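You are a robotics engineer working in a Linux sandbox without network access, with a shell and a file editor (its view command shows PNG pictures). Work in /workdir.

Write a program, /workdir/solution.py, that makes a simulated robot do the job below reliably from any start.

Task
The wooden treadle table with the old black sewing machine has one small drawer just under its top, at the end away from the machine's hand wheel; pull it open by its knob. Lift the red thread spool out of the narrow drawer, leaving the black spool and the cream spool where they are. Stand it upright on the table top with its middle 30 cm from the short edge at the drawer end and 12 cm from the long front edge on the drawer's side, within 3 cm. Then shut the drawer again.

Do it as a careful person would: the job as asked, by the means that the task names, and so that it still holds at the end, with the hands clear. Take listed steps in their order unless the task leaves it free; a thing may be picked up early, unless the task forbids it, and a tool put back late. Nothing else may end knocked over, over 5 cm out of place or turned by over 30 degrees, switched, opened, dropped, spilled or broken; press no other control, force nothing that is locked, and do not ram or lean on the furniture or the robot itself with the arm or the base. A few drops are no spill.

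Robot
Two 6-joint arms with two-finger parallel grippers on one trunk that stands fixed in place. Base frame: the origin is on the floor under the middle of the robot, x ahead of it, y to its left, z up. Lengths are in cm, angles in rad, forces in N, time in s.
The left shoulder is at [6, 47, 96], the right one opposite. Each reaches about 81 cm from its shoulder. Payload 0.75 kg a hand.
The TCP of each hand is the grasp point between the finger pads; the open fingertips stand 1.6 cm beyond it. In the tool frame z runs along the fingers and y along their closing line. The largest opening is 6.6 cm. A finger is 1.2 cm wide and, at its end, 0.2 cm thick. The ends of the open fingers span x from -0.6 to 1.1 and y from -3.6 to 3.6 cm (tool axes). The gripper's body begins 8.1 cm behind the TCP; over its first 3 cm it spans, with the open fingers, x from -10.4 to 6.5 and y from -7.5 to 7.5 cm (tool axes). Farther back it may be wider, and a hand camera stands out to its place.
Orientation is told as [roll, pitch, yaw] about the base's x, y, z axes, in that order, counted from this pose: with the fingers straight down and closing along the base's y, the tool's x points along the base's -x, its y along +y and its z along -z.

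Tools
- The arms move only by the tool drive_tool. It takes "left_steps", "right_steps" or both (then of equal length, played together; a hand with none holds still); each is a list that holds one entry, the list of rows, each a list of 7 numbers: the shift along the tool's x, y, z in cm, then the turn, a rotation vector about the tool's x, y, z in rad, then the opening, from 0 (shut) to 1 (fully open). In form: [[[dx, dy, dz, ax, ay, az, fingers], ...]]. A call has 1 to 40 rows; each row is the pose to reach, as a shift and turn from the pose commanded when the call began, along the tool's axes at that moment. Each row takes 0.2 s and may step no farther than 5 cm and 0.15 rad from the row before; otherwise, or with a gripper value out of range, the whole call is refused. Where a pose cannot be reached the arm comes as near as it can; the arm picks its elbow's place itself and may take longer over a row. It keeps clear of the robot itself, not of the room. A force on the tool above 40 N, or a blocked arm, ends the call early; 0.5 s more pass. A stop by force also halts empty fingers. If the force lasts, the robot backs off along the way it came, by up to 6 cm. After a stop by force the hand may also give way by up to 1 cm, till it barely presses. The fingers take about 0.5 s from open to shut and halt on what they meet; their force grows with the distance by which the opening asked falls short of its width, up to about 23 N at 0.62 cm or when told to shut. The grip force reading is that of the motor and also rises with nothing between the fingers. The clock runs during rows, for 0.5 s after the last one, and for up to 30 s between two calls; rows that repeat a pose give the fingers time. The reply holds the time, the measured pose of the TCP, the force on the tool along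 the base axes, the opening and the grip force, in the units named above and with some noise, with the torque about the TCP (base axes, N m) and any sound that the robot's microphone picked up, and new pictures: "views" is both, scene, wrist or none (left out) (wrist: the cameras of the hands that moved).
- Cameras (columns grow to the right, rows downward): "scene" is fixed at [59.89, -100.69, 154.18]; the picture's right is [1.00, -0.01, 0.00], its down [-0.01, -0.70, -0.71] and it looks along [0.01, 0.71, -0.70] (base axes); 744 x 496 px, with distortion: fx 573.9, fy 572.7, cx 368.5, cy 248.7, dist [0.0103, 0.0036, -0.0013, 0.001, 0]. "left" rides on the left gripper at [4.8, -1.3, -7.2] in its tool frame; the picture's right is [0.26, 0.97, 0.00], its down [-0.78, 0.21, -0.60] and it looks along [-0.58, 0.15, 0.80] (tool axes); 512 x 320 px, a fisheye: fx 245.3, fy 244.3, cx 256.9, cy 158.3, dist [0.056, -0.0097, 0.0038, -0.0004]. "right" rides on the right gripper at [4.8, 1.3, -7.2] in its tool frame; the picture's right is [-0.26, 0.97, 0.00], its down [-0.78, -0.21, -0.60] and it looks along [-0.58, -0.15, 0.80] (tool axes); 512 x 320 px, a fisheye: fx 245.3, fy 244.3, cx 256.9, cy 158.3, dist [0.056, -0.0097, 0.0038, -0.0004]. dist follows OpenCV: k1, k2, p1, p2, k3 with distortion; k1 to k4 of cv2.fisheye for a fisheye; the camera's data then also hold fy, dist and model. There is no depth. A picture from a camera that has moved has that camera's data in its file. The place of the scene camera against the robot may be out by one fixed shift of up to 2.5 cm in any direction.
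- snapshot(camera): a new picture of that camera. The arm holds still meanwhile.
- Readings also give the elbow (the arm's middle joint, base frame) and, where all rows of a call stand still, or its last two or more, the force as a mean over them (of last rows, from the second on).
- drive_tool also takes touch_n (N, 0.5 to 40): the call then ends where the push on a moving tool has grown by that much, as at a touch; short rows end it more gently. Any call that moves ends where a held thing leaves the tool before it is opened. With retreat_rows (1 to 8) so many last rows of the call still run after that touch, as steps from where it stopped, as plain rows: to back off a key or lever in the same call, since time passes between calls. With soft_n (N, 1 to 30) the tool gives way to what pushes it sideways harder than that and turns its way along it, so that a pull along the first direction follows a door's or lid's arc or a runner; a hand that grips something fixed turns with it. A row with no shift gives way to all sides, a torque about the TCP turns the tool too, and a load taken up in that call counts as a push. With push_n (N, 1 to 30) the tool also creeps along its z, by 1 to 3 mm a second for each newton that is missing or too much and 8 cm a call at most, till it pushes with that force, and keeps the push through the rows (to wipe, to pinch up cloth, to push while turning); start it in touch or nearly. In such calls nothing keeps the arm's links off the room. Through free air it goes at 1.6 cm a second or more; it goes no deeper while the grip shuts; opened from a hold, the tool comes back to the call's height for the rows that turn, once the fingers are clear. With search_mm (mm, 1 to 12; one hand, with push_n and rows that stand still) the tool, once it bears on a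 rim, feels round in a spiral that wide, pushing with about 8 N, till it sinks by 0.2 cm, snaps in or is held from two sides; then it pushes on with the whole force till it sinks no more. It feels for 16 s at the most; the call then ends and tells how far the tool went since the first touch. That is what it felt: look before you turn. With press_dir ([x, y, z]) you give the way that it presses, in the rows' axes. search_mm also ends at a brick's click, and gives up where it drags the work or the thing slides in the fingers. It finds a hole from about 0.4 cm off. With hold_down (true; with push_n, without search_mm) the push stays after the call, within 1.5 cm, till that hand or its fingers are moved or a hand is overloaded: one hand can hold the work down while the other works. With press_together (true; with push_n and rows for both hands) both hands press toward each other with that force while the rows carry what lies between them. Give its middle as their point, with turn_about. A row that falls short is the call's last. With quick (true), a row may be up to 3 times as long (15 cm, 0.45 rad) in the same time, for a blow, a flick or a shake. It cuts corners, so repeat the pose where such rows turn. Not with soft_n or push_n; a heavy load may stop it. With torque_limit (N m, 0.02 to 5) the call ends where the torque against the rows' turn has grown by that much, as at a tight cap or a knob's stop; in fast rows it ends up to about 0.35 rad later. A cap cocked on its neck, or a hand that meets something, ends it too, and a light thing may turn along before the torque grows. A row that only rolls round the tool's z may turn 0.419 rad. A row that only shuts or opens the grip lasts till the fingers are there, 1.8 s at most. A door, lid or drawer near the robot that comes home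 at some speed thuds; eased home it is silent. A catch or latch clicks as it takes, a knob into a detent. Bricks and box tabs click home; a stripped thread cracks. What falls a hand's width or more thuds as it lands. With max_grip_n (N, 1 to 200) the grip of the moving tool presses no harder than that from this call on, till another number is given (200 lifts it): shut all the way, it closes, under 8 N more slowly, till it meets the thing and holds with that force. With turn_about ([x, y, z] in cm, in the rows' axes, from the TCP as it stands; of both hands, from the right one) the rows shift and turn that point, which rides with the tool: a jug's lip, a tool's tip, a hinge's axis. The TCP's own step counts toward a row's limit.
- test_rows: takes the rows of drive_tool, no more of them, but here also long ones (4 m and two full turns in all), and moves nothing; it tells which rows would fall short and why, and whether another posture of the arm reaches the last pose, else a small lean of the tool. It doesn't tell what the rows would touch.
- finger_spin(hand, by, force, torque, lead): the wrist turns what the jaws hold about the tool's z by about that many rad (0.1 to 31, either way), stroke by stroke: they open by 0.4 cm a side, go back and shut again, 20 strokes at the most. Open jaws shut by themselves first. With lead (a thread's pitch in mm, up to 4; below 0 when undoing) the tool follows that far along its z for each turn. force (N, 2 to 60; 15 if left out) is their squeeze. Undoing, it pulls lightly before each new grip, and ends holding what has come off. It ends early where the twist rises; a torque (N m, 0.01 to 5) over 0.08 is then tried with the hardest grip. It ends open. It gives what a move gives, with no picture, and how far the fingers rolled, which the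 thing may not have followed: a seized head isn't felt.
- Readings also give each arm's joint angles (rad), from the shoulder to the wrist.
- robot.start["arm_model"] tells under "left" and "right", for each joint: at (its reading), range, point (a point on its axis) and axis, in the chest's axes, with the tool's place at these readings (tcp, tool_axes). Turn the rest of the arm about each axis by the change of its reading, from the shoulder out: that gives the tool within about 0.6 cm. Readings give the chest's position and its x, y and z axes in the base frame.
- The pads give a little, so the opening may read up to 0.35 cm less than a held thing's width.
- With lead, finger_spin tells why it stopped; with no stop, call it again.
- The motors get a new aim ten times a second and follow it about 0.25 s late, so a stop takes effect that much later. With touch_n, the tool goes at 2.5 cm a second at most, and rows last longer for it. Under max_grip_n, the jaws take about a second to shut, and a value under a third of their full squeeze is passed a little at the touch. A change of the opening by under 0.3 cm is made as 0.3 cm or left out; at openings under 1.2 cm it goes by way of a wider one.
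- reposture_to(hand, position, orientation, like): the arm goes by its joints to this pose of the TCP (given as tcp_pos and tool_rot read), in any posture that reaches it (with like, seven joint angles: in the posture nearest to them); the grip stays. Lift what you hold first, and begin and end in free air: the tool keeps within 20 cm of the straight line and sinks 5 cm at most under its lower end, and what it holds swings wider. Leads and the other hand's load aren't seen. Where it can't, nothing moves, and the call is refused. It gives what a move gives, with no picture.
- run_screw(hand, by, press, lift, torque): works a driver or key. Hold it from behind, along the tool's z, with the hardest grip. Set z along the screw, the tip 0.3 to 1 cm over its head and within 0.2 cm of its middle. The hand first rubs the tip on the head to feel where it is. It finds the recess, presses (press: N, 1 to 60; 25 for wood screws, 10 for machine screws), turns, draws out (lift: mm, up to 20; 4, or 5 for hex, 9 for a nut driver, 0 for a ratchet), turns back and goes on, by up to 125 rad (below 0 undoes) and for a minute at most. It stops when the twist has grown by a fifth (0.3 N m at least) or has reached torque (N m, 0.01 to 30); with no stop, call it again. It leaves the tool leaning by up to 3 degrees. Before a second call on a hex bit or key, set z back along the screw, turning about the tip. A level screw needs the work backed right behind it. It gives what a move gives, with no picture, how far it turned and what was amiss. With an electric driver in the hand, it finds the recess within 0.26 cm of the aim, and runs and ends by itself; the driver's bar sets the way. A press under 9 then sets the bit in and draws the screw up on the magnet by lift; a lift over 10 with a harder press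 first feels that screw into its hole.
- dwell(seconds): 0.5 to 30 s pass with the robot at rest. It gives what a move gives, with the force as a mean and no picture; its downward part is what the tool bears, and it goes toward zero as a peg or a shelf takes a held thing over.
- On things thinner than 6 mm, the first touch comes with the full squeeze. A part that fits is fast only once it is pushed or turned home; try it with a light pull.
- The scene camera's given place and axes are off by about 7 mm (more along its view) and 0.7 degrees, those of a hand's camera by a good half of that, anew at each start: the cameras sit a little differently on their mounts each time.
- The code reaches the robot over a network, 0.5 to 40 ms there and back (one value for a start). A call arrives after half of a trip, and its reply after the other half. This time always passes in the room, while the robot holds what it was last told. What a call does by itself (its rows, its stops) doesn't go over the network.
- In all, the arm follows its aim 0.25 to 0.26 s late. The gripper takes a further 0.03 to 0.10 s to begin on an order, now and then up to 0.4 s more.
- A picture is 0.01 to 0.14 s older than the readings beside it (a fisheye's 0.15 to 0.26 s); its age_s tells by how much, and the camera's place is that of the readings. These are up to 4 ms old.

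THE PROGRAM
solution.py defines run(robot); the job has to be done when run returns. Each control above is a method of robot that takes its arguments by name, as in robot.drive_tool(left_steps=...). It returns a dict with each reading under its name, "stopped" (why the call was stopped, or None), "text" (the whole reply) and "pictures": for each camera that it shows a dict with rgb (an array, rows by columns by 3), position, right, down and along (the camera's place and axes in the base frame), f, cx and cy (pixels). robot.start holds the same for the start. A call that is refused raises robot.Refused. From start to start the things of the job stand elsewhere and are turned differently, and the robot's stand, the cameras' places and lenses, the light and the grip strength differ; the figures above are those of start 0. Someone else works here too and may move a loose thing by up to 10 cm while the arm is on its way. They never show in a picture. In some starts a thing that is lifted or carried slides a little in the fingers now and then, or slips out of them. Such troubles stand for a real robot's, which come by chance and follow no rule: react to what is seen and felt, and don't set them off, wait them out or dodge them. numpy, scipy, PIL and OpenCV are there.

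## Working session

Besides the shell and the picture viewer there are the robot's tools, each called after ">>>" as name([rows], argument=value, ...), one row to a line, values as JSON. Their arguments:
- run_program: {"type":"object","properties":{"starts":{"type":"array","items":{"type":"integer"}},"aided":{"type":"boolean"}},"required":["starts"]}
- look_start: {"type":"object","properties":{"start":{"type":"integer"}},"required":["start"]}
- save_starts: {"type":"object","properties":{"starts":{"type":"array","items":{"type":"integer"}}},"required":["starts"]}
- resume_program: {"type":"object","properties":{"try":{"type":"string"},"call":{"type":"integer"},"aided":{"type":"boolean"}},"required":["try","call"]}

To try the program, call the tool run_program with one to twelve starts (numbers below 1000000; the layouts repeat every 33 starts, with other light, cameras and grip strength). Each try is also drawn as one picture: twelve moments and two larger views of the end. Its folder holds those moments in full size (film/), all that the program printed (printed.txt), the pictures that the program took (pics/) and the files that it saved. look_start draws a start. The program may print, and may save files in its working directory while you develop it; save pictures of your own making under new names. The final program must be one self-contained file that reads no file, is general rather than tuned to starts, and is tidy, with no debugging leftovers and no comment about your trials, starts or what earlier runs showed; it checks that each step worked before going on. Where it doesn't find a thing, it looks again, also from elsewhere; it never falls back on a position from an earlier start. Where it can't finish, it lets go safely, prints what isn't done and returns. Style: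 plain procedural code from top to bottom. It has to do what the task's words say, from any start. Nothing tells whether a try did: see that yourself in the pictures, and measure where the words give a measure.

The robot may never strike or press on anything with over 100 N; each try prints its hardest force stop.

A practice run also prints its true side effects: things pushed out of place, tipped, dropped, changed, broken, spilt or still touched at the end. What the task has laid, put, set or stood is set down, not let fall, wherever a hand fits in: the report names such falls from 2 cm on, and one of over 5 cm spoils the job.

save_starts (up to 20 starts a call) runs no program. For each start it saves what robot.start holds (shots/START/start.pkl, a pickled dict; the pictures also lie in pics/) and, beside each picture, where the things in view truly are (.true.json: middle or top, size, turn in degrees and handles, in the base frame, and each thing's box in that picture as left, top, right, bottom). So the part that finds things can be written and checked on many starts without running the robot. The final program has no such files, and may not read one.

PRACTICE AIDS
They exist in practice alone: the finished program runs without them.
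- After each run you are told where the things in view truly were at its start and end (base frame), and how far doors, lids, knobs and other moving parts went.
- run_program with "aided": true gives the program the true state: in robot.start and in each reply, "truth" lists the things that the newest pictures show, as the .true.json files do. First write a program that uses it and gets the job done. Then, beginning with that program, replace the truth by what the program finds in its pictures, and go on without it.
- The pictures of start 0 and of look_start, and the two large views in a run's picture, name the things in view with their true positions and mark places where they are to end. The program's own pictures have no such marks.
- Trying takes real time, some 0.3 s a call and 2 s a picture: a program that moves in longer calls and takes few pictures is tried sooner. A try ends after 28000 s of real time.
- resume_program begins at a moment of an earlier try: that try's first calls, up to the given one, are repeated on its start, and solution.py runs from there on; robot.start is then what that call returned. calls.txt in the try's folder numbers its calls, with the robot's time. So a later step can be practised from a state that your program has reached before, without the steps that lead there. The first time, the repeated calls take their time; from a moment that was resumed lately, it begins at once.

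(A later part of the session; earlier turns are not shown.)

```bash
cd /workdir && cat src/e_move.py
```

```text
# ---------------------------------------------------------------- knowing where the hands are

# What the looks estimate: the table's place and heading, the drawer's pull, and each arm's joint offsets.
PULL, OFFSETS = 4, {'left': slice(5, 11), 'right': slice(11, 17)}
FIRST_DOUBT = np.array([2.5, 2.5, 0.3, 0.012, 0.1] + [0.02, 0.018, 0.025, 0.04, 0.035, 0.035] * 2)


def new_arm(robot, name):
    arm = {'name': name, 'lag': USUAL_LAG.copy(), 'opening': FULL_OPENING, 'rest': np.zeros(6)}
    pic = robot.start['pictures'][name]
    take_readings(arm, robot.start)
    arm['mount'] = arm['given mount'] = chain(inverse(arm['read']), camera_pose(pic))
    arm['first view'] = new_view(pic)
    arm['brightest'] = arm['first view']['channels']
    cover_fingers(arm['first view'], arm['mount'], FULL_OPENING)
    anchor(robot, arm, robot.start)
    return arm


def table_pose(state):
    return state[:3], turn(state[3] * UP)


def modelled_pose(state, name, joints):
    table, (position, axes) = table_pose(state), forward(name, joints + state[OFFSETS[name]])
    return (position - table[0]) @ table[1], table[1].T @ axes


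def pose_at(world, arm, joints):
    """Where the tool truly is in the table's frame at these readings; 'rest' is what the model leaves over."""
    return nudge(modelled_pose(world['state'], arm['name'], joints), arm['rest'])


def tool_pose(world, arm):
    return pose_at(world, arm, arm['joints'])


def readings_for(world, arm, poses):
    """The joint readings at which the tool has these stacked poses."""
    table, (positions, axes) = table_pose(world['state']), nudge(poses, -arm['rest'])
    joints, spare = joints_for(arm['name'], (carry(table, positions), table[1] @ axes))
    joints[:, 2] += 0.05 * np.minimum(spare - 0.3, 0)
    return joints - world['state'][OFFSETS[arm['name']]]


def set_pull(world, pulled, doubt):
    world['pulled'] = world['state'][PULL] = float(np.clip(pulled, 0, DRAWER_TRAVEL))
    world['covariance'][PULL, :] = world['covariance'][:, PULL] = 0
    world['covariance'][PULL, PULL] = doubt**2


def look(robot, world, arm):
    """Fit a picture from the hand to the furniture, and learn from it where things are.

    Returns the view, with the camera's pose and whether the picture fitted.
    """
    name, state = arm['name'], world['state']
    view = new_view(robot.snapshot(camera=name)['pictures'][name])
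    if arm['width'] > FULL_OPENING - 0.03:
        # The fingers are dark, so their outline is clearest in the brightest of all such pictures.
        arm['brightest'] = np.maximum(arm['brightest'], view['channels'])
        arm['mount'] = fit_mount(dict(view, channels=arm['brightest']), arm['given mount'])
    cover_fingers(view, arm['mount'], arm['width'])

    def eye_at(guess):
        return chain(modelled_pose(guess, name, arm['joints']), arm['mount'])

    eye, covariance = eye_at(state), world['covariance']
    covariance[OFFSETS[name], OFFSETS[name]] += 0.002**2 * np.eye(6)
    slopes = np.array([np.r_[difference(eye_at(state + 1e-4 * e), eye) / 1e-4, e[PULL]] for e in np.eye(len(state))]).T
    expected = np.diag(np.square([0.2] * 3 + [0.008] * 3 + [1e-3]))
    expected += slopes @ covariance @ slopes.T
    sure = expected[0, 0] < 1
    x, share, spread = fit_view(world, view, eye, expected, 12 if sure else 50)
    note('look', name, 'x', x * [1, 1, 1, 57, 57, 57, 1], 'share', share, 'sd', np.sqrt(np.diag(spread))[:3], 'pulled', world['pulled'] + x[6], 'chi', x @ np.linalg.solve(expected, x))  # DEV
    keep(kind='look', hand=name, eye=nudge(eye, x), mount=arm['mount'], share=share, pulled=world['pulled'] + x[6], read=arm['read'], joints=arm['joints'], spread=spread, width=arm['width'], others=list(world['others']), spool=world['red'], state=state.copy(), covariance=covariance.copy(), prior=eye)  # DEV
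    view['fits'], view['eye'] = share > (0.33 if sure else 0.5), chain(tool_pose(world, arm), arm['mount'])
    if not view['fits']:
        return view
    gain = covariance @ slopes.T @ np.linalg.inv(expected)
    state += gain @ x
    covariance -= gain @ (expected - spread) @ gain.T
    world['pulled'] = state[PULL]
    view['eye'] = nudge(eye, x)
    arm['rest'] = difference(chain(view['eye'], inverse(arm['mount'])), modelled_pose(state, name, arm['joints']))
    return view


# ---------------------------------------------------------------- moving about the table

ATTITUDES = np.array([attitude(heading, pitch, roll) for heading in range(-90, 91, 15)
                      for pitch in range(-30, 61, 10) for roll in range(-45, 46, 15)])


def shifted(pose, shift):
    return pose[0] + shift, pose[1]


def raised(pose, height):
    return shifted(pose, max(height - pose[0][2], 0) * UP)


def placing(point, axes, target):
    """The tool pose with these axes that has this point of the tool at the target."""
    return np.asarray(target, float) - (axes @ np.asarray(point, float)[..., None])[..., 0], axes


def stack(poses):
    return np.array([pose[0] for pose in poses]), np.array([pose[1] for pose in poses])


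def way_through(start, stops, step=3.0):
    poses = []
    for stop in stops:
        poses += between(poses[-1] if poses else start, stop, step)
    return stack(poses)


def go(robot, world, arm, stops, step=3.0, learn=3.0):
    """Move the tool along straight lines through these poses."""
    return follow(robot, arm, readings_for(world, arm, way_through(tool_pose(world, arm), stops, step)), learn)


def settle(robot, world, arm, pose, within=0.15, tries=3, learn=3.0):
    for _ in range(tries):
        if np.linalg.norm(difference(pose, tool_pose(world, arm)) * [1, 1, 1, 8, 8, 8]) < within:
            break
        if go(robot, world, arm, [pose], 1.0, learn):
            break


def feel_toward(robot, world, arm, goal, step, give=0.42):
    """Go straight to the pose in steps, and stop where the hand falls behind. Returns whether it got there."""
    way = unit(goal[0] - tool_pose(world, arm)[0])
    for pose in between(tool_pose(world, arm), goal, step):
        stopped = go(robot, world, arm, [pose], 0.35, 0.3)
        miss = pose[0] - tool_pose(world, arm)[0]
        note('  feel', pose[0], -miss, arm['force'], (stopped or '')[:40])  # DEV
        if stopped or miss @ way > give or np.linalg.norm(miss) > 2 * give:
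            return False
    return True


def set_fingers(robot, arm, opening):
    arm['opening'] = opening
    send(robot, arm, [arm['command']] * 3)


def relax(robot, arm):
    """Stop pressing: command the pose that the tool has."""
    arm['lead'] = arm['lag'].mean(0)
    send(robot, arm, between(arm['command'], forward(arm['name'], arm['joints'] + arm['lead']), 1.0))


def arm_room(world, arm, joints):
    """For each row of readings, the room to the platform and the joints' slack."""
    true = joints + world['state'][OFFSETS[arm['name']]]
    return np.minimum(platform_gap(arm['name'], joints), platform_gap(arm['name'], true)), joint_slack(joints)


def arm_ease(world, arm, poses):
    """One when the arm has just enough room at each of these stacked poses, more when it has more."""
    platform, slack = arm_room(world, arm, readings_for(world, arm, poses))
    return np.minimum(platform / 1.5, slack / 1.2)


def open_room(world, arm, poses):
    """The room round the empty hand, which is to keep out of the drawer."""
    points = spread_out(poses, hand_points(arm['name'], FULL_OPENING))
    return np.minimum(room_gap(world, points, lid=True), spools_gap(points, [world['red']] if world['red'] else []))


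def joint_path(corners):
    counts = 2 + (abs(np.diff(corners, axis=0)) / [0.05, 0.05, 0.07, 0.11, 0.1, 0.12]).max(1).astype(int)
    return np.vstack([corners[0], *[np.linspace(a, b, n)[1:] for a, b, n in zip(corners, corners[1:], counts)]])


def plan_travel(world, arm, goal):
    """A path of the joints to the goal, by way of two places that are varied till it keeps clear of everything."""
    here, rng = tool_pose(world, arm), np.random.default_rng(0)
    ends = np.array([arm['joints'], readings_for(world, arm, stack([goal]))[0]])

    def rated(places):
        path = joint_path(np.insert(ends, 1, places, axis=0))
        poses = pose_at(world, arm, path)
        gone = np.r_[0, np.cumsum(np.linalg.norm(np.diff(poses[0], axis=0), axis=1))]
        lack = 0.0
        for wanted, room in zip((2.5, 3.0, 1.0), (open_room(world, arm, poses), *arm_room(world, arm, path))):
            growing = np.minimum(room[0] + 0.03 * wanted * gone, room[-1] + 0.03 * wanted * (gone[-1] - gone))
            lack += np.square(np.maximum(np.minimum(growing - 0.15, wanted) - room, 0)).sum()
        return lack + 0.001 * len(path), lack, places, path

    guesses = [[shifted(raised(pose, height), -back * pose[1][:, 2]) for pose in (here, goal)]
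               for height in (-20, 1, 5, 10, 18) for back in (0, 4)]
    best = min((rated(readings_for(world, arm, stack(guess))) for guess in guesses), key=lambda way: way[0])
    for _ in range(500 if best[1] > 0.03 else 0):
        change = rng.normal(size=(2, 6)) * [0.1, 0.1, 0.12, 0.3, 0.2, 0.3] * rng.uniform(0, 1, (2, 1))**2 * 2
        best = min(best, rated(best[2] + change), key=lambda way: way[0])
    note('path', arm['name'], goal[0], 'lack', best[1], 'rows', len(best[3]))  # DEV
    return best[3]


def travel(robot, world, arm, goal):
    for _ in range(3):
        stopped = follow(robot, arm, plan_travel(world, arm, goal))
        if stopped: note('TRAVEL STOPPED', stopped)  # DEV
        if not stopped:
            return
    raise Unfinished('the arm was stopped on its way: ' + stopped)


def park(robot, arm):
    name, (position, axes) = arm['name'], arm['read']
    above = np.r_[position[:2], max(position[2], TABLE_HEIGHT + 16)], axes
    rise = joints_for(name, way_through(arm['read'], [above]))[0]
    parked = joints_for(name, (np.array([32, 40 if name == 'left' else -40, 106.0]), DOWNWARD))[0]
    count = 2 + int(abs(parked - rise[-1]).max() / 0.09)
    follow(robot, arm, np.vstack([rise, np.linspace(rise[-1], parked, count)]))


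def look_from(robot, world, arm, eye, sights):
    """Bring the hand's camera to the place eye, turned so that it sees most of these points, and look."""
    poses, view = (eye - ATTITUDES @ arm['mount'][0], ATTITUDES), arm['first view']
    uv = pixels(view, arm['mount'], (np.asarray(sights) - poses[0][:, None]) @ ATTITUDES)
    seen = (clear_in(view, uv) * (2 + in_picture(view, uv, 35)) / 3).mean(1)
    ease = np.minimum(open_room(world, arm, poses) / 1.5, arm_ease(world, arm, poses))
    swing = abs(readings_for(world, arm, poses) - arm['joints']).max(1)
    best = np.argmax(seen + 2 * np.minimum(ease - 1, 0) + 0.1 * np.minimum(ease, 2) - 0.05 * swing)
    note('vantage', np.array(eye, float), 'seen', seen[best], 'ease', ease[best], 'swing', swing[best], 'z', ATTITUDES[best][:, 2])  # DEV
    if ease[best] < 0.3:
        return None
    arm['opening'] = FULL_OPENING
    travel(robot, world, arm, (poses[0][best], ATTITUDES[best]))
    view = look(robot, world, arm)
    return view if view['fits'] else None


def take_bearings(robot, world, arm):
    """Look at the table's corner from well above, from two sides."""
    sights = [(0, 3, 0), (0, -12, 0), (0, -28, 0), (15, 0, 0), (30, 0, 0), (-6, -11, -7), KNOB - [world['pulled'], 0, 0]]
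    fits = 0
    for eye in ((-15, -15, 23), (-13, -8, 18), (-18, -22, 26), (-18, -4, 26)):
        fits += look_from(robot, world, arm, eye, sights) is not None
        if fits == 2:
            return
    if not fits:
        raise Unfinished("the table was not found in the hand's pictures")


def use_arm(robot, world, name):
    """Make this the working arm, with the other one out of its way."""
    arms = world['arms']
    if world['working'] != name:
        park(robot, arms['left' if name == 'right' else 'right'])
        world['working'] = name
        take_bearings(robot, world, arms[name])
    return arms[name]


def locate_table(robot, world):
    pic = robot.start['pictures']['scene']
    for attempt in range(2):
        rough = find_table(pic)
        if rough:
            eye = chain(inverse(rough), camera_pose(pic))
            doubt = np.array([3, 3, 1.5, 0.012, 0.012, 0.025, 0.01])
            x, share, _ = fit_view(world, new_view(pic), eye, np.diag(doubt**2), 30)
            if share > 0.55 or (attempt and share > 0.3):
                origin, axes = chain(camera_pose(pic), inverse(nudge(eye, x)))
                world['state'][:4] = *origin[:2], TABLE_HEIGHT, turn_of(axes)[2]
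                return
        for arm in world['arms'].values():
            park(robot, arm)
        pic = robot.snapshot(camera='scene')['pictures']['scene']
    raise Unfinished('the table was not found')


def approach(robot, world, arm, stand):
    """Go to this pose and look, till the hand is about where it is meant to be."""
    travel(robot, world, arm, stand)
    for _ in range(3):
        view = look(robot, world, arm)
        if not view['fits'] or np.linalg.norm(stand[0] - tool_pose(world, arm)[0]) < 0.9:
            break
        settle(robot, world, arm, stand, tries=1)
    return view


# ---------------------------------------------------------------- the drawer

KNOB_GRIP = np.array([0.3, 0.0, 0.5])


def knob_pose(axes, pulled):
    return placing(KNOB_GRIP, axes, KNOB - [pulled, 0, 0])


def knob_stand(axes, pulled):
    """Where the hand comes to the knob from. Near the robot there is no room in front of the drawer."""
    back = axes[:, 2] * [np.interp(pulled, (14, 20), (1, 0.2)), 1, 1]
    return shifted(knob_pose(axes, pulled), -5.5 * unit(back))


def plan_slide(world, target, names):
    """The hand and attitude that take the knob farthest toward the target, and how far."""
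    stations, best = np.linspace(world['pulled'], target, 10), (-np.inf,)
    for name in names:
        points = hand_points(name, 4.6)
        for pitch in range(15, 51, 5):
            for roll in range(-72, 73, 9):
                axes = attitude(0, pitch, roll)
                poses = stack([place(axes, pulled) for place in (knob_pose, knob_stand) for pulled in stations])
                hand = spread_out(poses, points)
                ease = np.minimum(box_gap(hand, TOP).min(1) / 1.2, arm_ease(world, world['arms'][name], poses))
                ease = np.minimum(ease, box_gap(hand[0], PANEL - [stations[0], 0, 0]).min() / 0.5)
                ease = np.minimum(np.minimum.accumulate(ease[:10]), np.minimum(ease[10:], ease[10]))
                merit = np.arange(10) / 9 + 3 * np.minimum(ease - 1, 0) + 0.15 * np.minimum(ease, 2)
                merit += 0.2 * (name == world['working']) - 0.001 * abs(roll) + 0.3 * (stations == target)
                far = 2 + np.argmax(merit[2:])
                if merit[far] > best[0]:
                    best = merit[far], name, axes, stations[far], (pitch, roll, round(float(ease[far]), 2))
    note('slide plan', best[1], best[3], best[4])  # DEV
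    return best[1:4]


def draw_knob(robot, world, arm, far, to_stop):
    """Slide the drawer by its held knob; the last bit goes in small steps, till it is there or meets its stop."""
    held, start = tool_pose(world, arm), world['pulled']
    way, length = np.sign(far - start), abs(far - start)
    aim, done, resting = 0.0, [-1.0, 0.0], False
    while done[-1] < length + (0.3 if to_stop else -0.3) and not resting:
        near = length - done[-1] < 1.8
        aim += 0.8 if aim == 0 else 0.3 if near else length - done[-1] - 1.2
        stopped = go(robot, world, arm, [shifted(held, [-way * aim, 0, 0])], 0.3 if near or aim < 1 else 0.8, 0)
        done.append(way * (held[0] - tool_pose(world, arm)[0])[0])
        note('  slid', aim, done[-1], arm['width'], arm['force'], (stopped or '')[:60])  # DEV
        halted = done[-1] - done[-3] < 0.25 or (done[-1] - done[-2] < 0.15 and done[-1] > length - 0.4)
        resting = stopped or halted or arm['width'] < KNOB_RADIUS
    if arm['width'] < KNOB_RADIUS:
        set_pull(world, start + way * done[-1] / 2, 1 + done[-1] / 3)
    else:
        set_pull(world, start + way * done[-1], 0.4)
    relax(robot, arm)


def slide_drawer(robot, world, target):
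    """One go at the knob toward the target."""
    name = plan_slide(world, target, HANDS)[0]
    arm = use_arm(robot, world, name)
    _, axes, far = plan_slide(world, target, [name])
    arm['opening'] = FULL_OPENING
    if not approach(robot, world, arm, knob_stand(axes, world['pulled']))['fits']:
        take_bearings(robot, world, arm)
        return
    arm['opening'] = 4.6
    grip = knob_pose(axes, world['pulled'])
    go(robot, world, arm, [shifted(grip, 0.25 * (knob_stand(axes, world['pulled'])[0] - grip[0]))], 1.0)
    settle(robot, world, arm, grip, 0.25)
    note('at knob', difference(tool_pose(world, arm), grip))  # DEV
    set_fingers(robot, arm, 0.0)
    note('knob', arm['width'], difference(tool_pose(world, arm), grip))  # DEV
    if abs(arm['width'] - 2 * KNOB_RADIUS) < 0.7:
        draw_knob(robot, world, arm, far, far == target)
    set_fingers(robot, arm, 4.6)
    go(robot, world, arm, [knob_stand(axes, world['pulled'])], 1.5)
    set_fingers(robot, arm, FULL_OPENING)
    look(robot, world, arm)
```

```bash
cd /workdir && cat src/f_spool.py src/g_job.py src/z_dev.py
```

```text
# ---------------------------------------------------------------- looking for the red spool

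def gather_views(robot, world, arm, vantages):
    return [view for view in (look_from(robot, world, arm, *vantage) for vantage in vantages) if view]


def survey_drawer(robot, world, arm, aside):
    """Look into the drawer from three sides and note the spools in it. Returns the red one, or None."""
    def stretch(first, last):
        return [(u, DRAWER_V + v, w) for u in np.linspace(first, last, 5) for v in (-3, 0, 3) for w in (-8.5, -4.3)]

    front, top_edge = DRAWER_FRONT + 1 - world['pulled'], [(0, -5, 0), (0, -18, 0)]
    views = gather_views(robot, world, arm, [((-9, DRAWER_V - 3 * aside, 13), stretch(front, -3) + top_edge),
                                             ((-18, DRAWER_V + 3 * aside, 12), stretch(front + 2, 1) + top_edge),
                                             ((-13, DRAWER_V + 1.5 * (aside - 1), 3.5), stretch(-7, 7))])
    if not views:
        return None
    found = sorted(find_standing(world, views), key=lambda fit: fit[2])
    world['others'] = [fit[0] for fit in sorted(found, key=lambda fit: -fit[1]) if not is_red(fit)][:2]
    fits = found[-1:] + [find_red_on(world, views, drawer_grid(world, DRAWER_FLOOR, 0.5), world['others'])]
    red = max(fits, key=lambda fit: fit[1] * is_red(fit))
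    note('red in drawer', *[np.r_[s[0], s[1], a, b] for s, a, b in fits])  # DEV
    return red[0] if is_red(red) else None


def survey_top(robot, world, arm, aside):
    """Look over the table's top from two sides. Returns the red spool, or None."""
    sights = [(0, 0, 0), (0, -15, 0), (0, -30, 0), (12, 0, 0), (6, -18, 2), (12, -12, 2), (12, -24, 2), (*GOAL, 2), (14, -36, 2)]
    views = gather_views(robot, world, arm, [((-7, -18 - 4 * aside, 17), sights), ((-7 + 3 * aside, -9, 19), sights)])
    if not views:
        return None
    red = find_red_on(world, views, level_grid((1.5, -50), (22, -1.5), 0.0, 0.5), [])
    note('red on top', np.r_[red[0][0], red[0][1], red[1:]])  # DEV
    return red[0] if is_red(red) else None


def find_red(robot, world):
    """Find the red spool, first where it was last, then elsewhere and from other sides."""
    surveys = [survey_top, survey_drawer] if on_top(world['red']) else [survey_drawer, survey_top]
    for aside in (1, -1):
        for survey in surveys:
            red = survey(robot, world, world['arms'][world['working']], aside)
            if red:
                world['red'] = red
                return
    raise Unfinished('the red spool was not found')


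def on_top(spool):
    return spool is not None and spool[0][2] > 0


def unchanged(world, view):
    """Whether the view has the spools where they were. It refines the red one's place."""
    red, others = world['red'], world['others']
    points = spool_points(red, levels=(-1.5, 0, 1.5, 2.5))
    showing = clear_in(view, pixels(view, view['eye'], points)) & ~hidden(world, view['eye'][0], points, others)
    if showing.mean() > 0.5:
        red, score, _ = refine_spool(world, [view], red, others, 0.7)
        note('red again', np.r_[red[0], red[0][:2] - world['red'][0][:2], score, showing.mean()])  # DEV
        if score < 9:
            return False
    world['red'] = red
    stranger = best_spool(world, [view], drawer_grid(world, STANDING_LEVEL, 0.3), UP, [red, *others], 3.5)
    if stranger[1] > 7: note('red stranger', stranger[0][0], stranger[1])  # DEV
    return on_top(red) or stranger[1] < 16


# ---------------------------------------------------------------- taking and carrying the spool

CARRY_HEIGHT = 3.6
HEADINGS = np.arange(-174.0, 175, 12)
SPOTS = np.array([[u, v] for u in (5.0, 8.0, GOAL[0]) for v in np.linspace(-10, GOAL[1], 6)])


def search(merit, bounds, rounds=12):
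    """The best row of figures within these bounds, by a random search that narrows down, and its merit."""
    rng, (low, high) = np.random.default_rng(0), np.array(bounds, float).T
    rows = rng.uniform(low, high, (400, len(low)))
    merits = merit(rows)
    for i in range(rounds):
        best = np.argsort(-merits)[:max(3, 24 - 3 * i)]
        change = rng.normal(size=(90, len(low))) * (high - low) * 0.18 * 0.8**i * rng.uniform(0.2, 1, (90, 1))
        fresh = np.clip(rows[rng.choice(best, 90)] + change, low, high)
        rows, merits = np.vstack([rows[best], fresh]), np.r_[merits[best], merit(fresh)]
    return rows[np.argmax(merits)], merits.max()


def ease_at(world, arm, pitch):
    """How easily the arm holds a standing spool at each of the spots, with its fingers leaning by pitch."""
    points = np.repeat(np.c_[SPOTS, np.full(len(SPOTS), CARRY_HEIGHT + 1)], len(HEADINGS), axis=0)
    poses = placing(FINGERTIP, attitude(np.tile(HEADINGS, len(SPOTS)), pitch), points)
    return arm_ease(world, arm, poses).reshape(len(SPOTS), -1).max(1)


def ease_onward(world):
    """How easily the arm that best reaches the goal, which is the last spot, takes a spool from each of the spots."""
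    return max((ease_at(world, arm, 45) for arm in world['arms'].values()), key=lambda ease: ease[-1])


def backed_off(poses, way):
    return poses[0] + way * unit(UP - poses[1][..., 2]), poses[1]


def pinch_poses(spool, rows):
    """Poses that pinch the spool, and the shifts by which the hand gets clear of the top's edge from there."""
    heading, pitch, inset, along, aside, _, back, rise = rows.T
    grip = np.c_[0.3 - 0.08 * inset, aside, 1.6 - inset]
    poses = placing(grip, attitude(heading, pitch), spool[0] + along[:, None] * spool[1])
    return poses, rise[:, None] * UP - back[:, None] * level_way(heading)


def pinch_room(world, arm, spool, rows):
    """The least room that the hand and the spool have on the way in and out, and the arm's ease."""
    poses, out = pinch_poses(spool, rows)
    hand = spread_out(poses, hand_points(arm['name'], rows[:, 5]))
    slim, whole = spool_points(spool, SPOOL_RADIUS - 1.0, (-1.5, 0, 2.0)), spool_points(spool)
    stand = backed_off(shifted(poses, out), 4.5)
    gaps = [spools_gap(hand + shift[:, None], [spool]) for shift in (0 * out, 0.5 * out, out, stand[0] - poses[0])]
    for shift in (0 * out, 0.5 * (stand[0] - poses[0] + out), stand[0] - poses[0]):
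        gaps += [room_gap(world, hand + shift[:, None]), 0.8 * spools_gap(hand + shift[:, None], world['others'])]
    for share, lift in ((0.3, 0), (0.65, 0), (1, 0), (1, 1.2), (1, 2.8), (1, 5)):
        shift = (share * out + lift * UP)[:, None]
        gaps += [room_gap(world, hand + shift), 0.8 * spools_gap(hand + shift, world['others']),
                 room_gap(world, slim + shift), 1.5 * spools_gap(whole + shift, world['others'])]
    lifted = lifted_out(spool, poses, out)
    return np.min(gaps, axis=0), np.min([arm_ease(world, arm, each) for each in (poses, stand, lifted)], axis=0)


def lifted_out(spool, poses, out):
    return poses[0] + out * [1, 1, 0] + (CARRY_HEIGHT - spool[0][2]) * UP, poses[1]


def seen_from(pose, spool):
    """The spool's middle and axis in the frame of a tool that has it between its fingers."""
    return (spool[0] - pose[0]) @ pose[1] * [1, 0, 1], spool[1] @ pose[1]


def plan_pinch(world, arm, spool):
    """The best pinch for this arm: its merit, its room and its row of figures."""
    pitches = np.arange(-45, 61, 7.5)
    reach = np.array([ease_at(world, arm, pitch) for pitch in pitches])
    to_goal, to_spot = reach[:, -1], np.minimum(reach, ease_onward(world)).max(1)

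    def merit(rows):
        room, ease = pinch_room(world, arm, spool, rows)
        lean = rows[:, 1] if upright(spool[1]) else 90 - abs(rows[:, 1])
        ease = np.minimum(ease, np.interp(lean, pitches, to_spot) - 0.3)
        firm = 0.15 * np.minimum(rows[:, 2], 1.0) - 0.09 * np.maximum(abs(rows[:, 3]), 0.3) - 0.01 * rows[:, 6]
        firm += 0.1 * ramp(lean, -5, 25)
        direct = (0.2 + on_top(spool)) * ramp(np.interp(lean, pitches, to_goal), 0.3, 1.5)
        return np.minimum(room, 0.2 + 0.5 * np.minimum(room, 1)) + np.minimum(ease - 1, 0) + firm + direct

    if upright(spool[1]):
        choices = [[headings, leans] for headings in ((-150, -30), (-45, 45), (30, 150)) for leans in ((-45, 0), (0, 60))]
    else:
        heading = np.degrees(np.arctan2(spool[1][1], spool[1][0]))
        choices = [[(heading + half, heading + half), leans] for half in (0, 180) for leans in ((-50, -30), (42, 50))]
    rest, best = [(0.4, 1.8), (-1.2, 1.6), (-0.3, 0.3), (3.7, 5.6), (0, 7), (1, 6)], (-np.inf, -1.0, None)
    for row, value in sorted((search(merit, choice + rest) for choice in choices), key=lambda plan: -plan[1]):
        if value < max(best[0], -0.5):
            break
        (positions, axes), out = pinch_poses(spool, row[None])
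        pose, (room, ease) = (positions[0], axes[0]), pinch_room(world, arm, spool, row[None])
        onward = plan_stand(world, arm, lifted_out(spool, pose, out[0]), seen_from(pose, spool))[2]
        note('pinch plan', arm['name'], value, room[0], ease[0], onward, row)  # DEV
        value += min(onward - 0.7, 0) + 0.03 * (arm['name'] == world['working'])
        if value > best[0]:
            best = value, min(room[0], ease[0], onward), row
    return best


def holding(arm):
    return abs(arm['width'] - 2 * THREAD_RADIUS) < 0.7


def pinch(robot, world, arm, row):
    """Take the red spool and lift it. Returns its middle and axis in the tool's frame, or None."""
    def way_in(gone):
        """The pose this far from the grip: first clear of the top's edge, then backed off."""
        (positions, axes), out = pinch_poses(world['red'], row[None])
        return backed_off((positions[0] + min(gone, corner) * unit(out[0]), axes[0]), max(gone - corner, 0))

    corner, tips = np.hypot(row[6], row[7]), hand_points(arm['name'], 2.5)
    near = next(gone for gone in np.arange(0.6, 12, 0.3) if spools_gap(carry(way_in(gone), tips), [world['red']]) > 0.8)
    arm['opening'] = FULL_OPENING
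    if not unchanged(world, approach(robot, world, arm, way_in(corner + 4.5))):
        return None
    set_fingers(robot, arm, row[5])
    go(robot, world, arm, [way_in(max(near, corner)), way_in(near)], 1.0)
    settle(robot, world, arm, way_in(near))
    if unchanged(world, look(robot, world, arm)):
        if all(feel_toward(robot, world, arm, way_in(gone), 0.6) for gone in ([corner, 0] if near > corner + 0.3 else [0])):
            settle(robot, world, arm, way_in(0), tries=2, learn=0.3)
            dev_truth(robot, world, arm, 'at grip')  # DEV
            set_fingers(robot, arm, 0.0)
    note('pinched', arm['width'])  # DEV
    held = seen_from(tool_pose(world, arm), world['red'])
    if not holding(arm):
        set_fingers(robot, arm, row[5])
        go(robot, world, arm, [way_in(corner), way_in(corner + 4.5)], 0.8)
        return None
    go(robot, world, arm, [way_in(corner), raised(way_in(corner), way_in(0)[0][2] + CARRY_HEIGHT - world['red'][0][2])], 0.8)
    return held


def spool_in_hand(robot, world, arm, held):
    """Look how the spool sits in the fingers: it may have slid or swung about their closing line."""
    view = new_view(robot.snapshot(camera=arm['name'])['pictures'][arm['name']])
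    cover_fingers(view, arm['mount'], arm['width'])
    pose = tool_pose(world, arm)
    view['eye'] = chain(pose, arm['mount'])
    near_end = SPOOL_HEIGHT / 2 * np.sign((arm['mount'][0] - held[0]) @ held[1])

    def placed(rows):
        axes = turn(rows[:, 3:] * [0, 1, 0]) @ held[1]
        return held[0] + rows[:, :3] + near_end * (held[1] - axes), axes

    def merit(rows):
        middles, axes = placed(rows)
        signs = [spool_signs(world, view, carry(pose, middles), axes @ pose[1].T, [], reach) for reach in (3, 8)]
        return np.sum(signs, axis=(0, 1)) / 2 - 2 * np.linalg.norm(rows[:, :3], axis=1) - 15 * abs(rows[:, 3])

    row, score = max((search(merit, np.outer([-size, -0.3, -size, -0.4 * size], [1, -1]), 14) for size in (0.5, 2.0)),
                     key=lambda fit: fit[1])
    note('in hand', held[0], held[1], row, score, merit(np.zeros((1, 4))))  # DEV
    keep(kind='held', hand=arm['name'], mount=arm['mount'], width=arm['width'], pose=pose, held=held, new=tuple(part[0] for part in placed(row[None])))  # DEV
    return tuple(part[0] for part in placed(row[None])) if score > 10 else held


def carrying_poses(pose, held, spot, axes, count):
    """Poses that take the held spool low over the drawer and the top to the spot, where the tool has these axes."""
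    middle = carry(pose, held[0])
    corners = np.array([middle, [max(middle[0], 3), middle[1], CARRY_HEIGHT], [*spot, CARRY_HEIGHT]])
    gone = np.r_[0, np.cumsum(np.linalg.norm(np.diff(corners, axis=0), axis=1) + 1e-3)]
    shares = np.linspace(0, 1, count + 1)[1:]
    points = np.stack([np.interp(shares * gone[-1], gone, part) for part in corners.T], -1)
    turns = shares[:, None] * turn_of(axes @ pose[1].T)[..., None, :]
    return placing(held[0], turn(turns.reshape(-1, 3)) @ pose[1], np.broadcast_to(points, turns.shape).reshape(-1, 3))


def plan_stand(world, arm, pose, held):
    """The spot and the tool's axes for standing the held spool: the goal, or else a spot to take it again from.

    The ease of the way there comes with them.
    """
    best = (-np.inf,)
    axis, points = pose[1] @ held[1], hand_points(arm['name'], 4.5)[::3]
    ends = [np.sign(axis[2])] if upright(axis) else [1, -1]
    righted = [turn(unit(np.cross(end * axis, UP)) * np.arccos(min(end * axis[2], 1))) @ pose[1] for end in ends]
    choices = np.concatenate([turn(np.radians(HEADINGS)[:, None] * UP) @ axes for axes in righted])
    swing = np.linalg.norm(turn_of(choices @ pose[1].T), axis=1)
    for spot, onward in zip(SPOTS, ease_onward(world)):
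        poses = carrying_poses(pose, held, spot, choices, 8)
        ease = np.minimum(arm_ease(world, arm, poses), room_gap(world, spread_out(poses, points)) / 1.5)
        ease = ease.reshape(len(choices), 8).min(1)
        miss = np.linalg.norm(spot - GOAL)
        merit = 3 * np.minimum(ease - 0.6, 0) + 0.2 * np.minimum(ease, 2) - 0.1 * swing
        merit += (miss == 0) - 0.02 * miss + min(onward - 1.5, 0)
        if merit.max() > best[0]:
            best = merit.max(), spot, choices[np.argmax(merit)], ease[np.argmax(merit)]
    return best[1:]


def stand_spool(robot, world, arm, held):
    """Carry the held spool over the top, stand it there and let go."""
    for _ in range(4):
        if not holding(arm):
            return
        held, pose = spool_in_hand(robot, world, arm, held), tool_pose(world, arm)
        middle, axis = carry(pose, held[0]), pose[1] @ held[1]
        spot, axes, ease = plan_stand(world, arm, pose, held)
        note('stand plan', spot, axes[:, 2], 'ease', ease)  # DEV
        way = np.linalg.norm(middle - [*spot, CARRY_HEIGHT])
        if ease < 0 or (way < 1.0 and abs(axis[2]) > 0.99):
            break
        count = 2 + int(way / 1.2 + np.linalg.norm(turn_of(axes @ pose[1].T)) / 0.1)
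        stopped = follow(robot, arm, readings_for(world, arm, carrying_poses(pose, held, spot, axes, count)))
        middle = carry(tool_pose(world, arm), held[0])
        if middle[0] > 0:
            world['red'] = middle * [1, 1, 0] + SPOOL_HEIGHT / 2 * UP, UP
        note('carried', middle, arm['width'], stopped)  # DEV
        dev_truth(robot, world, arm, 'carried')  # DEV
    pose = tool_pose(world, arm)
    middle, axis = carry(pose, held[0]), pose[1] @ held[1]
    support = 0.0 if middle[0] > 0 else DRAWER_FLOOR
    down = shifted(pose, (support + half_height(axis) - 0.4 - middle[2]) * UP)
    feel_toward(robot, world, arm, down, 0.35, 0.32)
    dev_truth(robot, world, arm, 'set')  # DEV
    for opening in (3.8, 5.2):
        set_fingers(robot, arm, opening)
    go(robot, world, arm, [backed_off(down, 5.5)], 1.0)


# ---------------------------------------------------------------- the job

def move_drawer(robot, world, target):
    for _ in range(6):
        if abs(world['pulled'] - target) < 0.4:
            return
        slide_drawer(robot, world, target)
    raise Unfinished('the drawer did not go all the way')


def bring_spool(robot, world):
    for _ in range(6):
        find_red(robot, world)
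        dev_mark(world)  # DEV
        middle, axis = red = world['red']
        if on_top(red) and upright(axis) and np.linalg.norm(middle[:2] - GOAL) < 2:
            return
        plans = {name: plan_pinch(world, arm, red) for name, arm in world['arms'].items()}
        name = max(plans, key=lambda name: plans[name][0])
        _, room, row = plans[name]
        if room < 0.2:
            raise Unfinished('no room')
        arm = use_arm(robot, world, name)
        held = pinch(robot, world, arm, row)
        if held:
            stand_spool(robot, world, arm, held)
    raise Unfinished('the red spool did not get to its place')


def run(robot):
    world = {'pulled': 0.0, 'others': [], 'red': None, 'working': None,
             'state': np.zeros(len(FIRST_DOUBT)), 'covariance': np.diag(FIRST_DOUBT**2),
             'arms': {name: new_arm(robot, name) for name in HANDS}}
    try:
        dev_truth(robot, world, None, '')  # DEV
        locate_table(robot, world)
        move_drawer(robot, world, DRAWER_TRAVEL)
        bring_spool(robot, world)
        world['others'] = []
        move_drawer(robot, world, 0.0)
    except Unfinished as reason:
        print('Not done:', reason)
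    park(robot, world['arms'][world['working']])


import pickle as _pk
class _Rec:
    def __init__(s, robot): s._r=robot; s.start=robot.start; s.Refused=robot.Refused; s.log=[('start',{},robot.start)]
    def __getattr__(s,n):
        def f(*a,**k):
            r=getattr(s._r,n)(*a,**k); s.log.append((n,k,r)); _S['last']=r; _S['n']=len(s.log)-1
            if r.get('truth'): _S['truth']=r['truth']
            return r
        return f
_S={'n':0,'notes':[],'data':[]}
def note(*a): _S['notes'].append(f"[{_S['n']}] "+' '.join(str(np.round(x,2).tolist()) if isinstance(x,(np.ndarray,float,np.floating)) else str(x) for x in a))
def keep(**k): _S['data'].append(dict(k,n=_S['n']))
_run=run
def run(robot):
    rec=_Rec(robot); _S['truth']=robot.start.get('truth')
    try: _run(rec)
    except BaseException:
        import traceback; note(traceback.format_exc()); raise
    finally:
        _pk.dump((rec.log,_S['data']),open('log.pkl','wb')); open('notes.txt','w').write('\n'.join(_S['notes'])+'\n')
def dev_truth(robot, world, arm, label):
    if 'truth' not in robot.start: return
    for t in robot.start['truth']:
        if t['name'] == 'treadle table top' and 'T' not in world:
            Rt = turn(np.radians(t['yaw'] + 90) * UP); world['T'] = np.array(t['top']) + Rt @ [-21.75, 37.96, 0], Rt
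    if arm is None or 'T' not in world: return
    r = robot.snapshot(camera=arm['name']); o, Rt = world['T']
    found = [np.r_[(np.array(t['centre']) - o) @ Rt, t['tilt'], t['yaw']] for t in r['truth'] if 'spool' in t['name']]
    found.sort(key=lambda f: np.linalg.norm(f[:3] - tool_pose(world, arm)[0]))
    note('TRUE', label, *found[:2], 'tip', carry(tool_pose(world, arm), FINGERTIP))
    return found
def dev_mark(world):
    _S.setdefault('marks', {})[_S['n']] = _pk.dumps(world); _pk.dump(_S['marks'], open('marks.pkl', 'wb')); note('mark')
def dev_resume(run, n):
    return _pk.loads(_pk.load(open('/workdir/runs/' + run + '/marks.pkl', 'rb'))[n])
```

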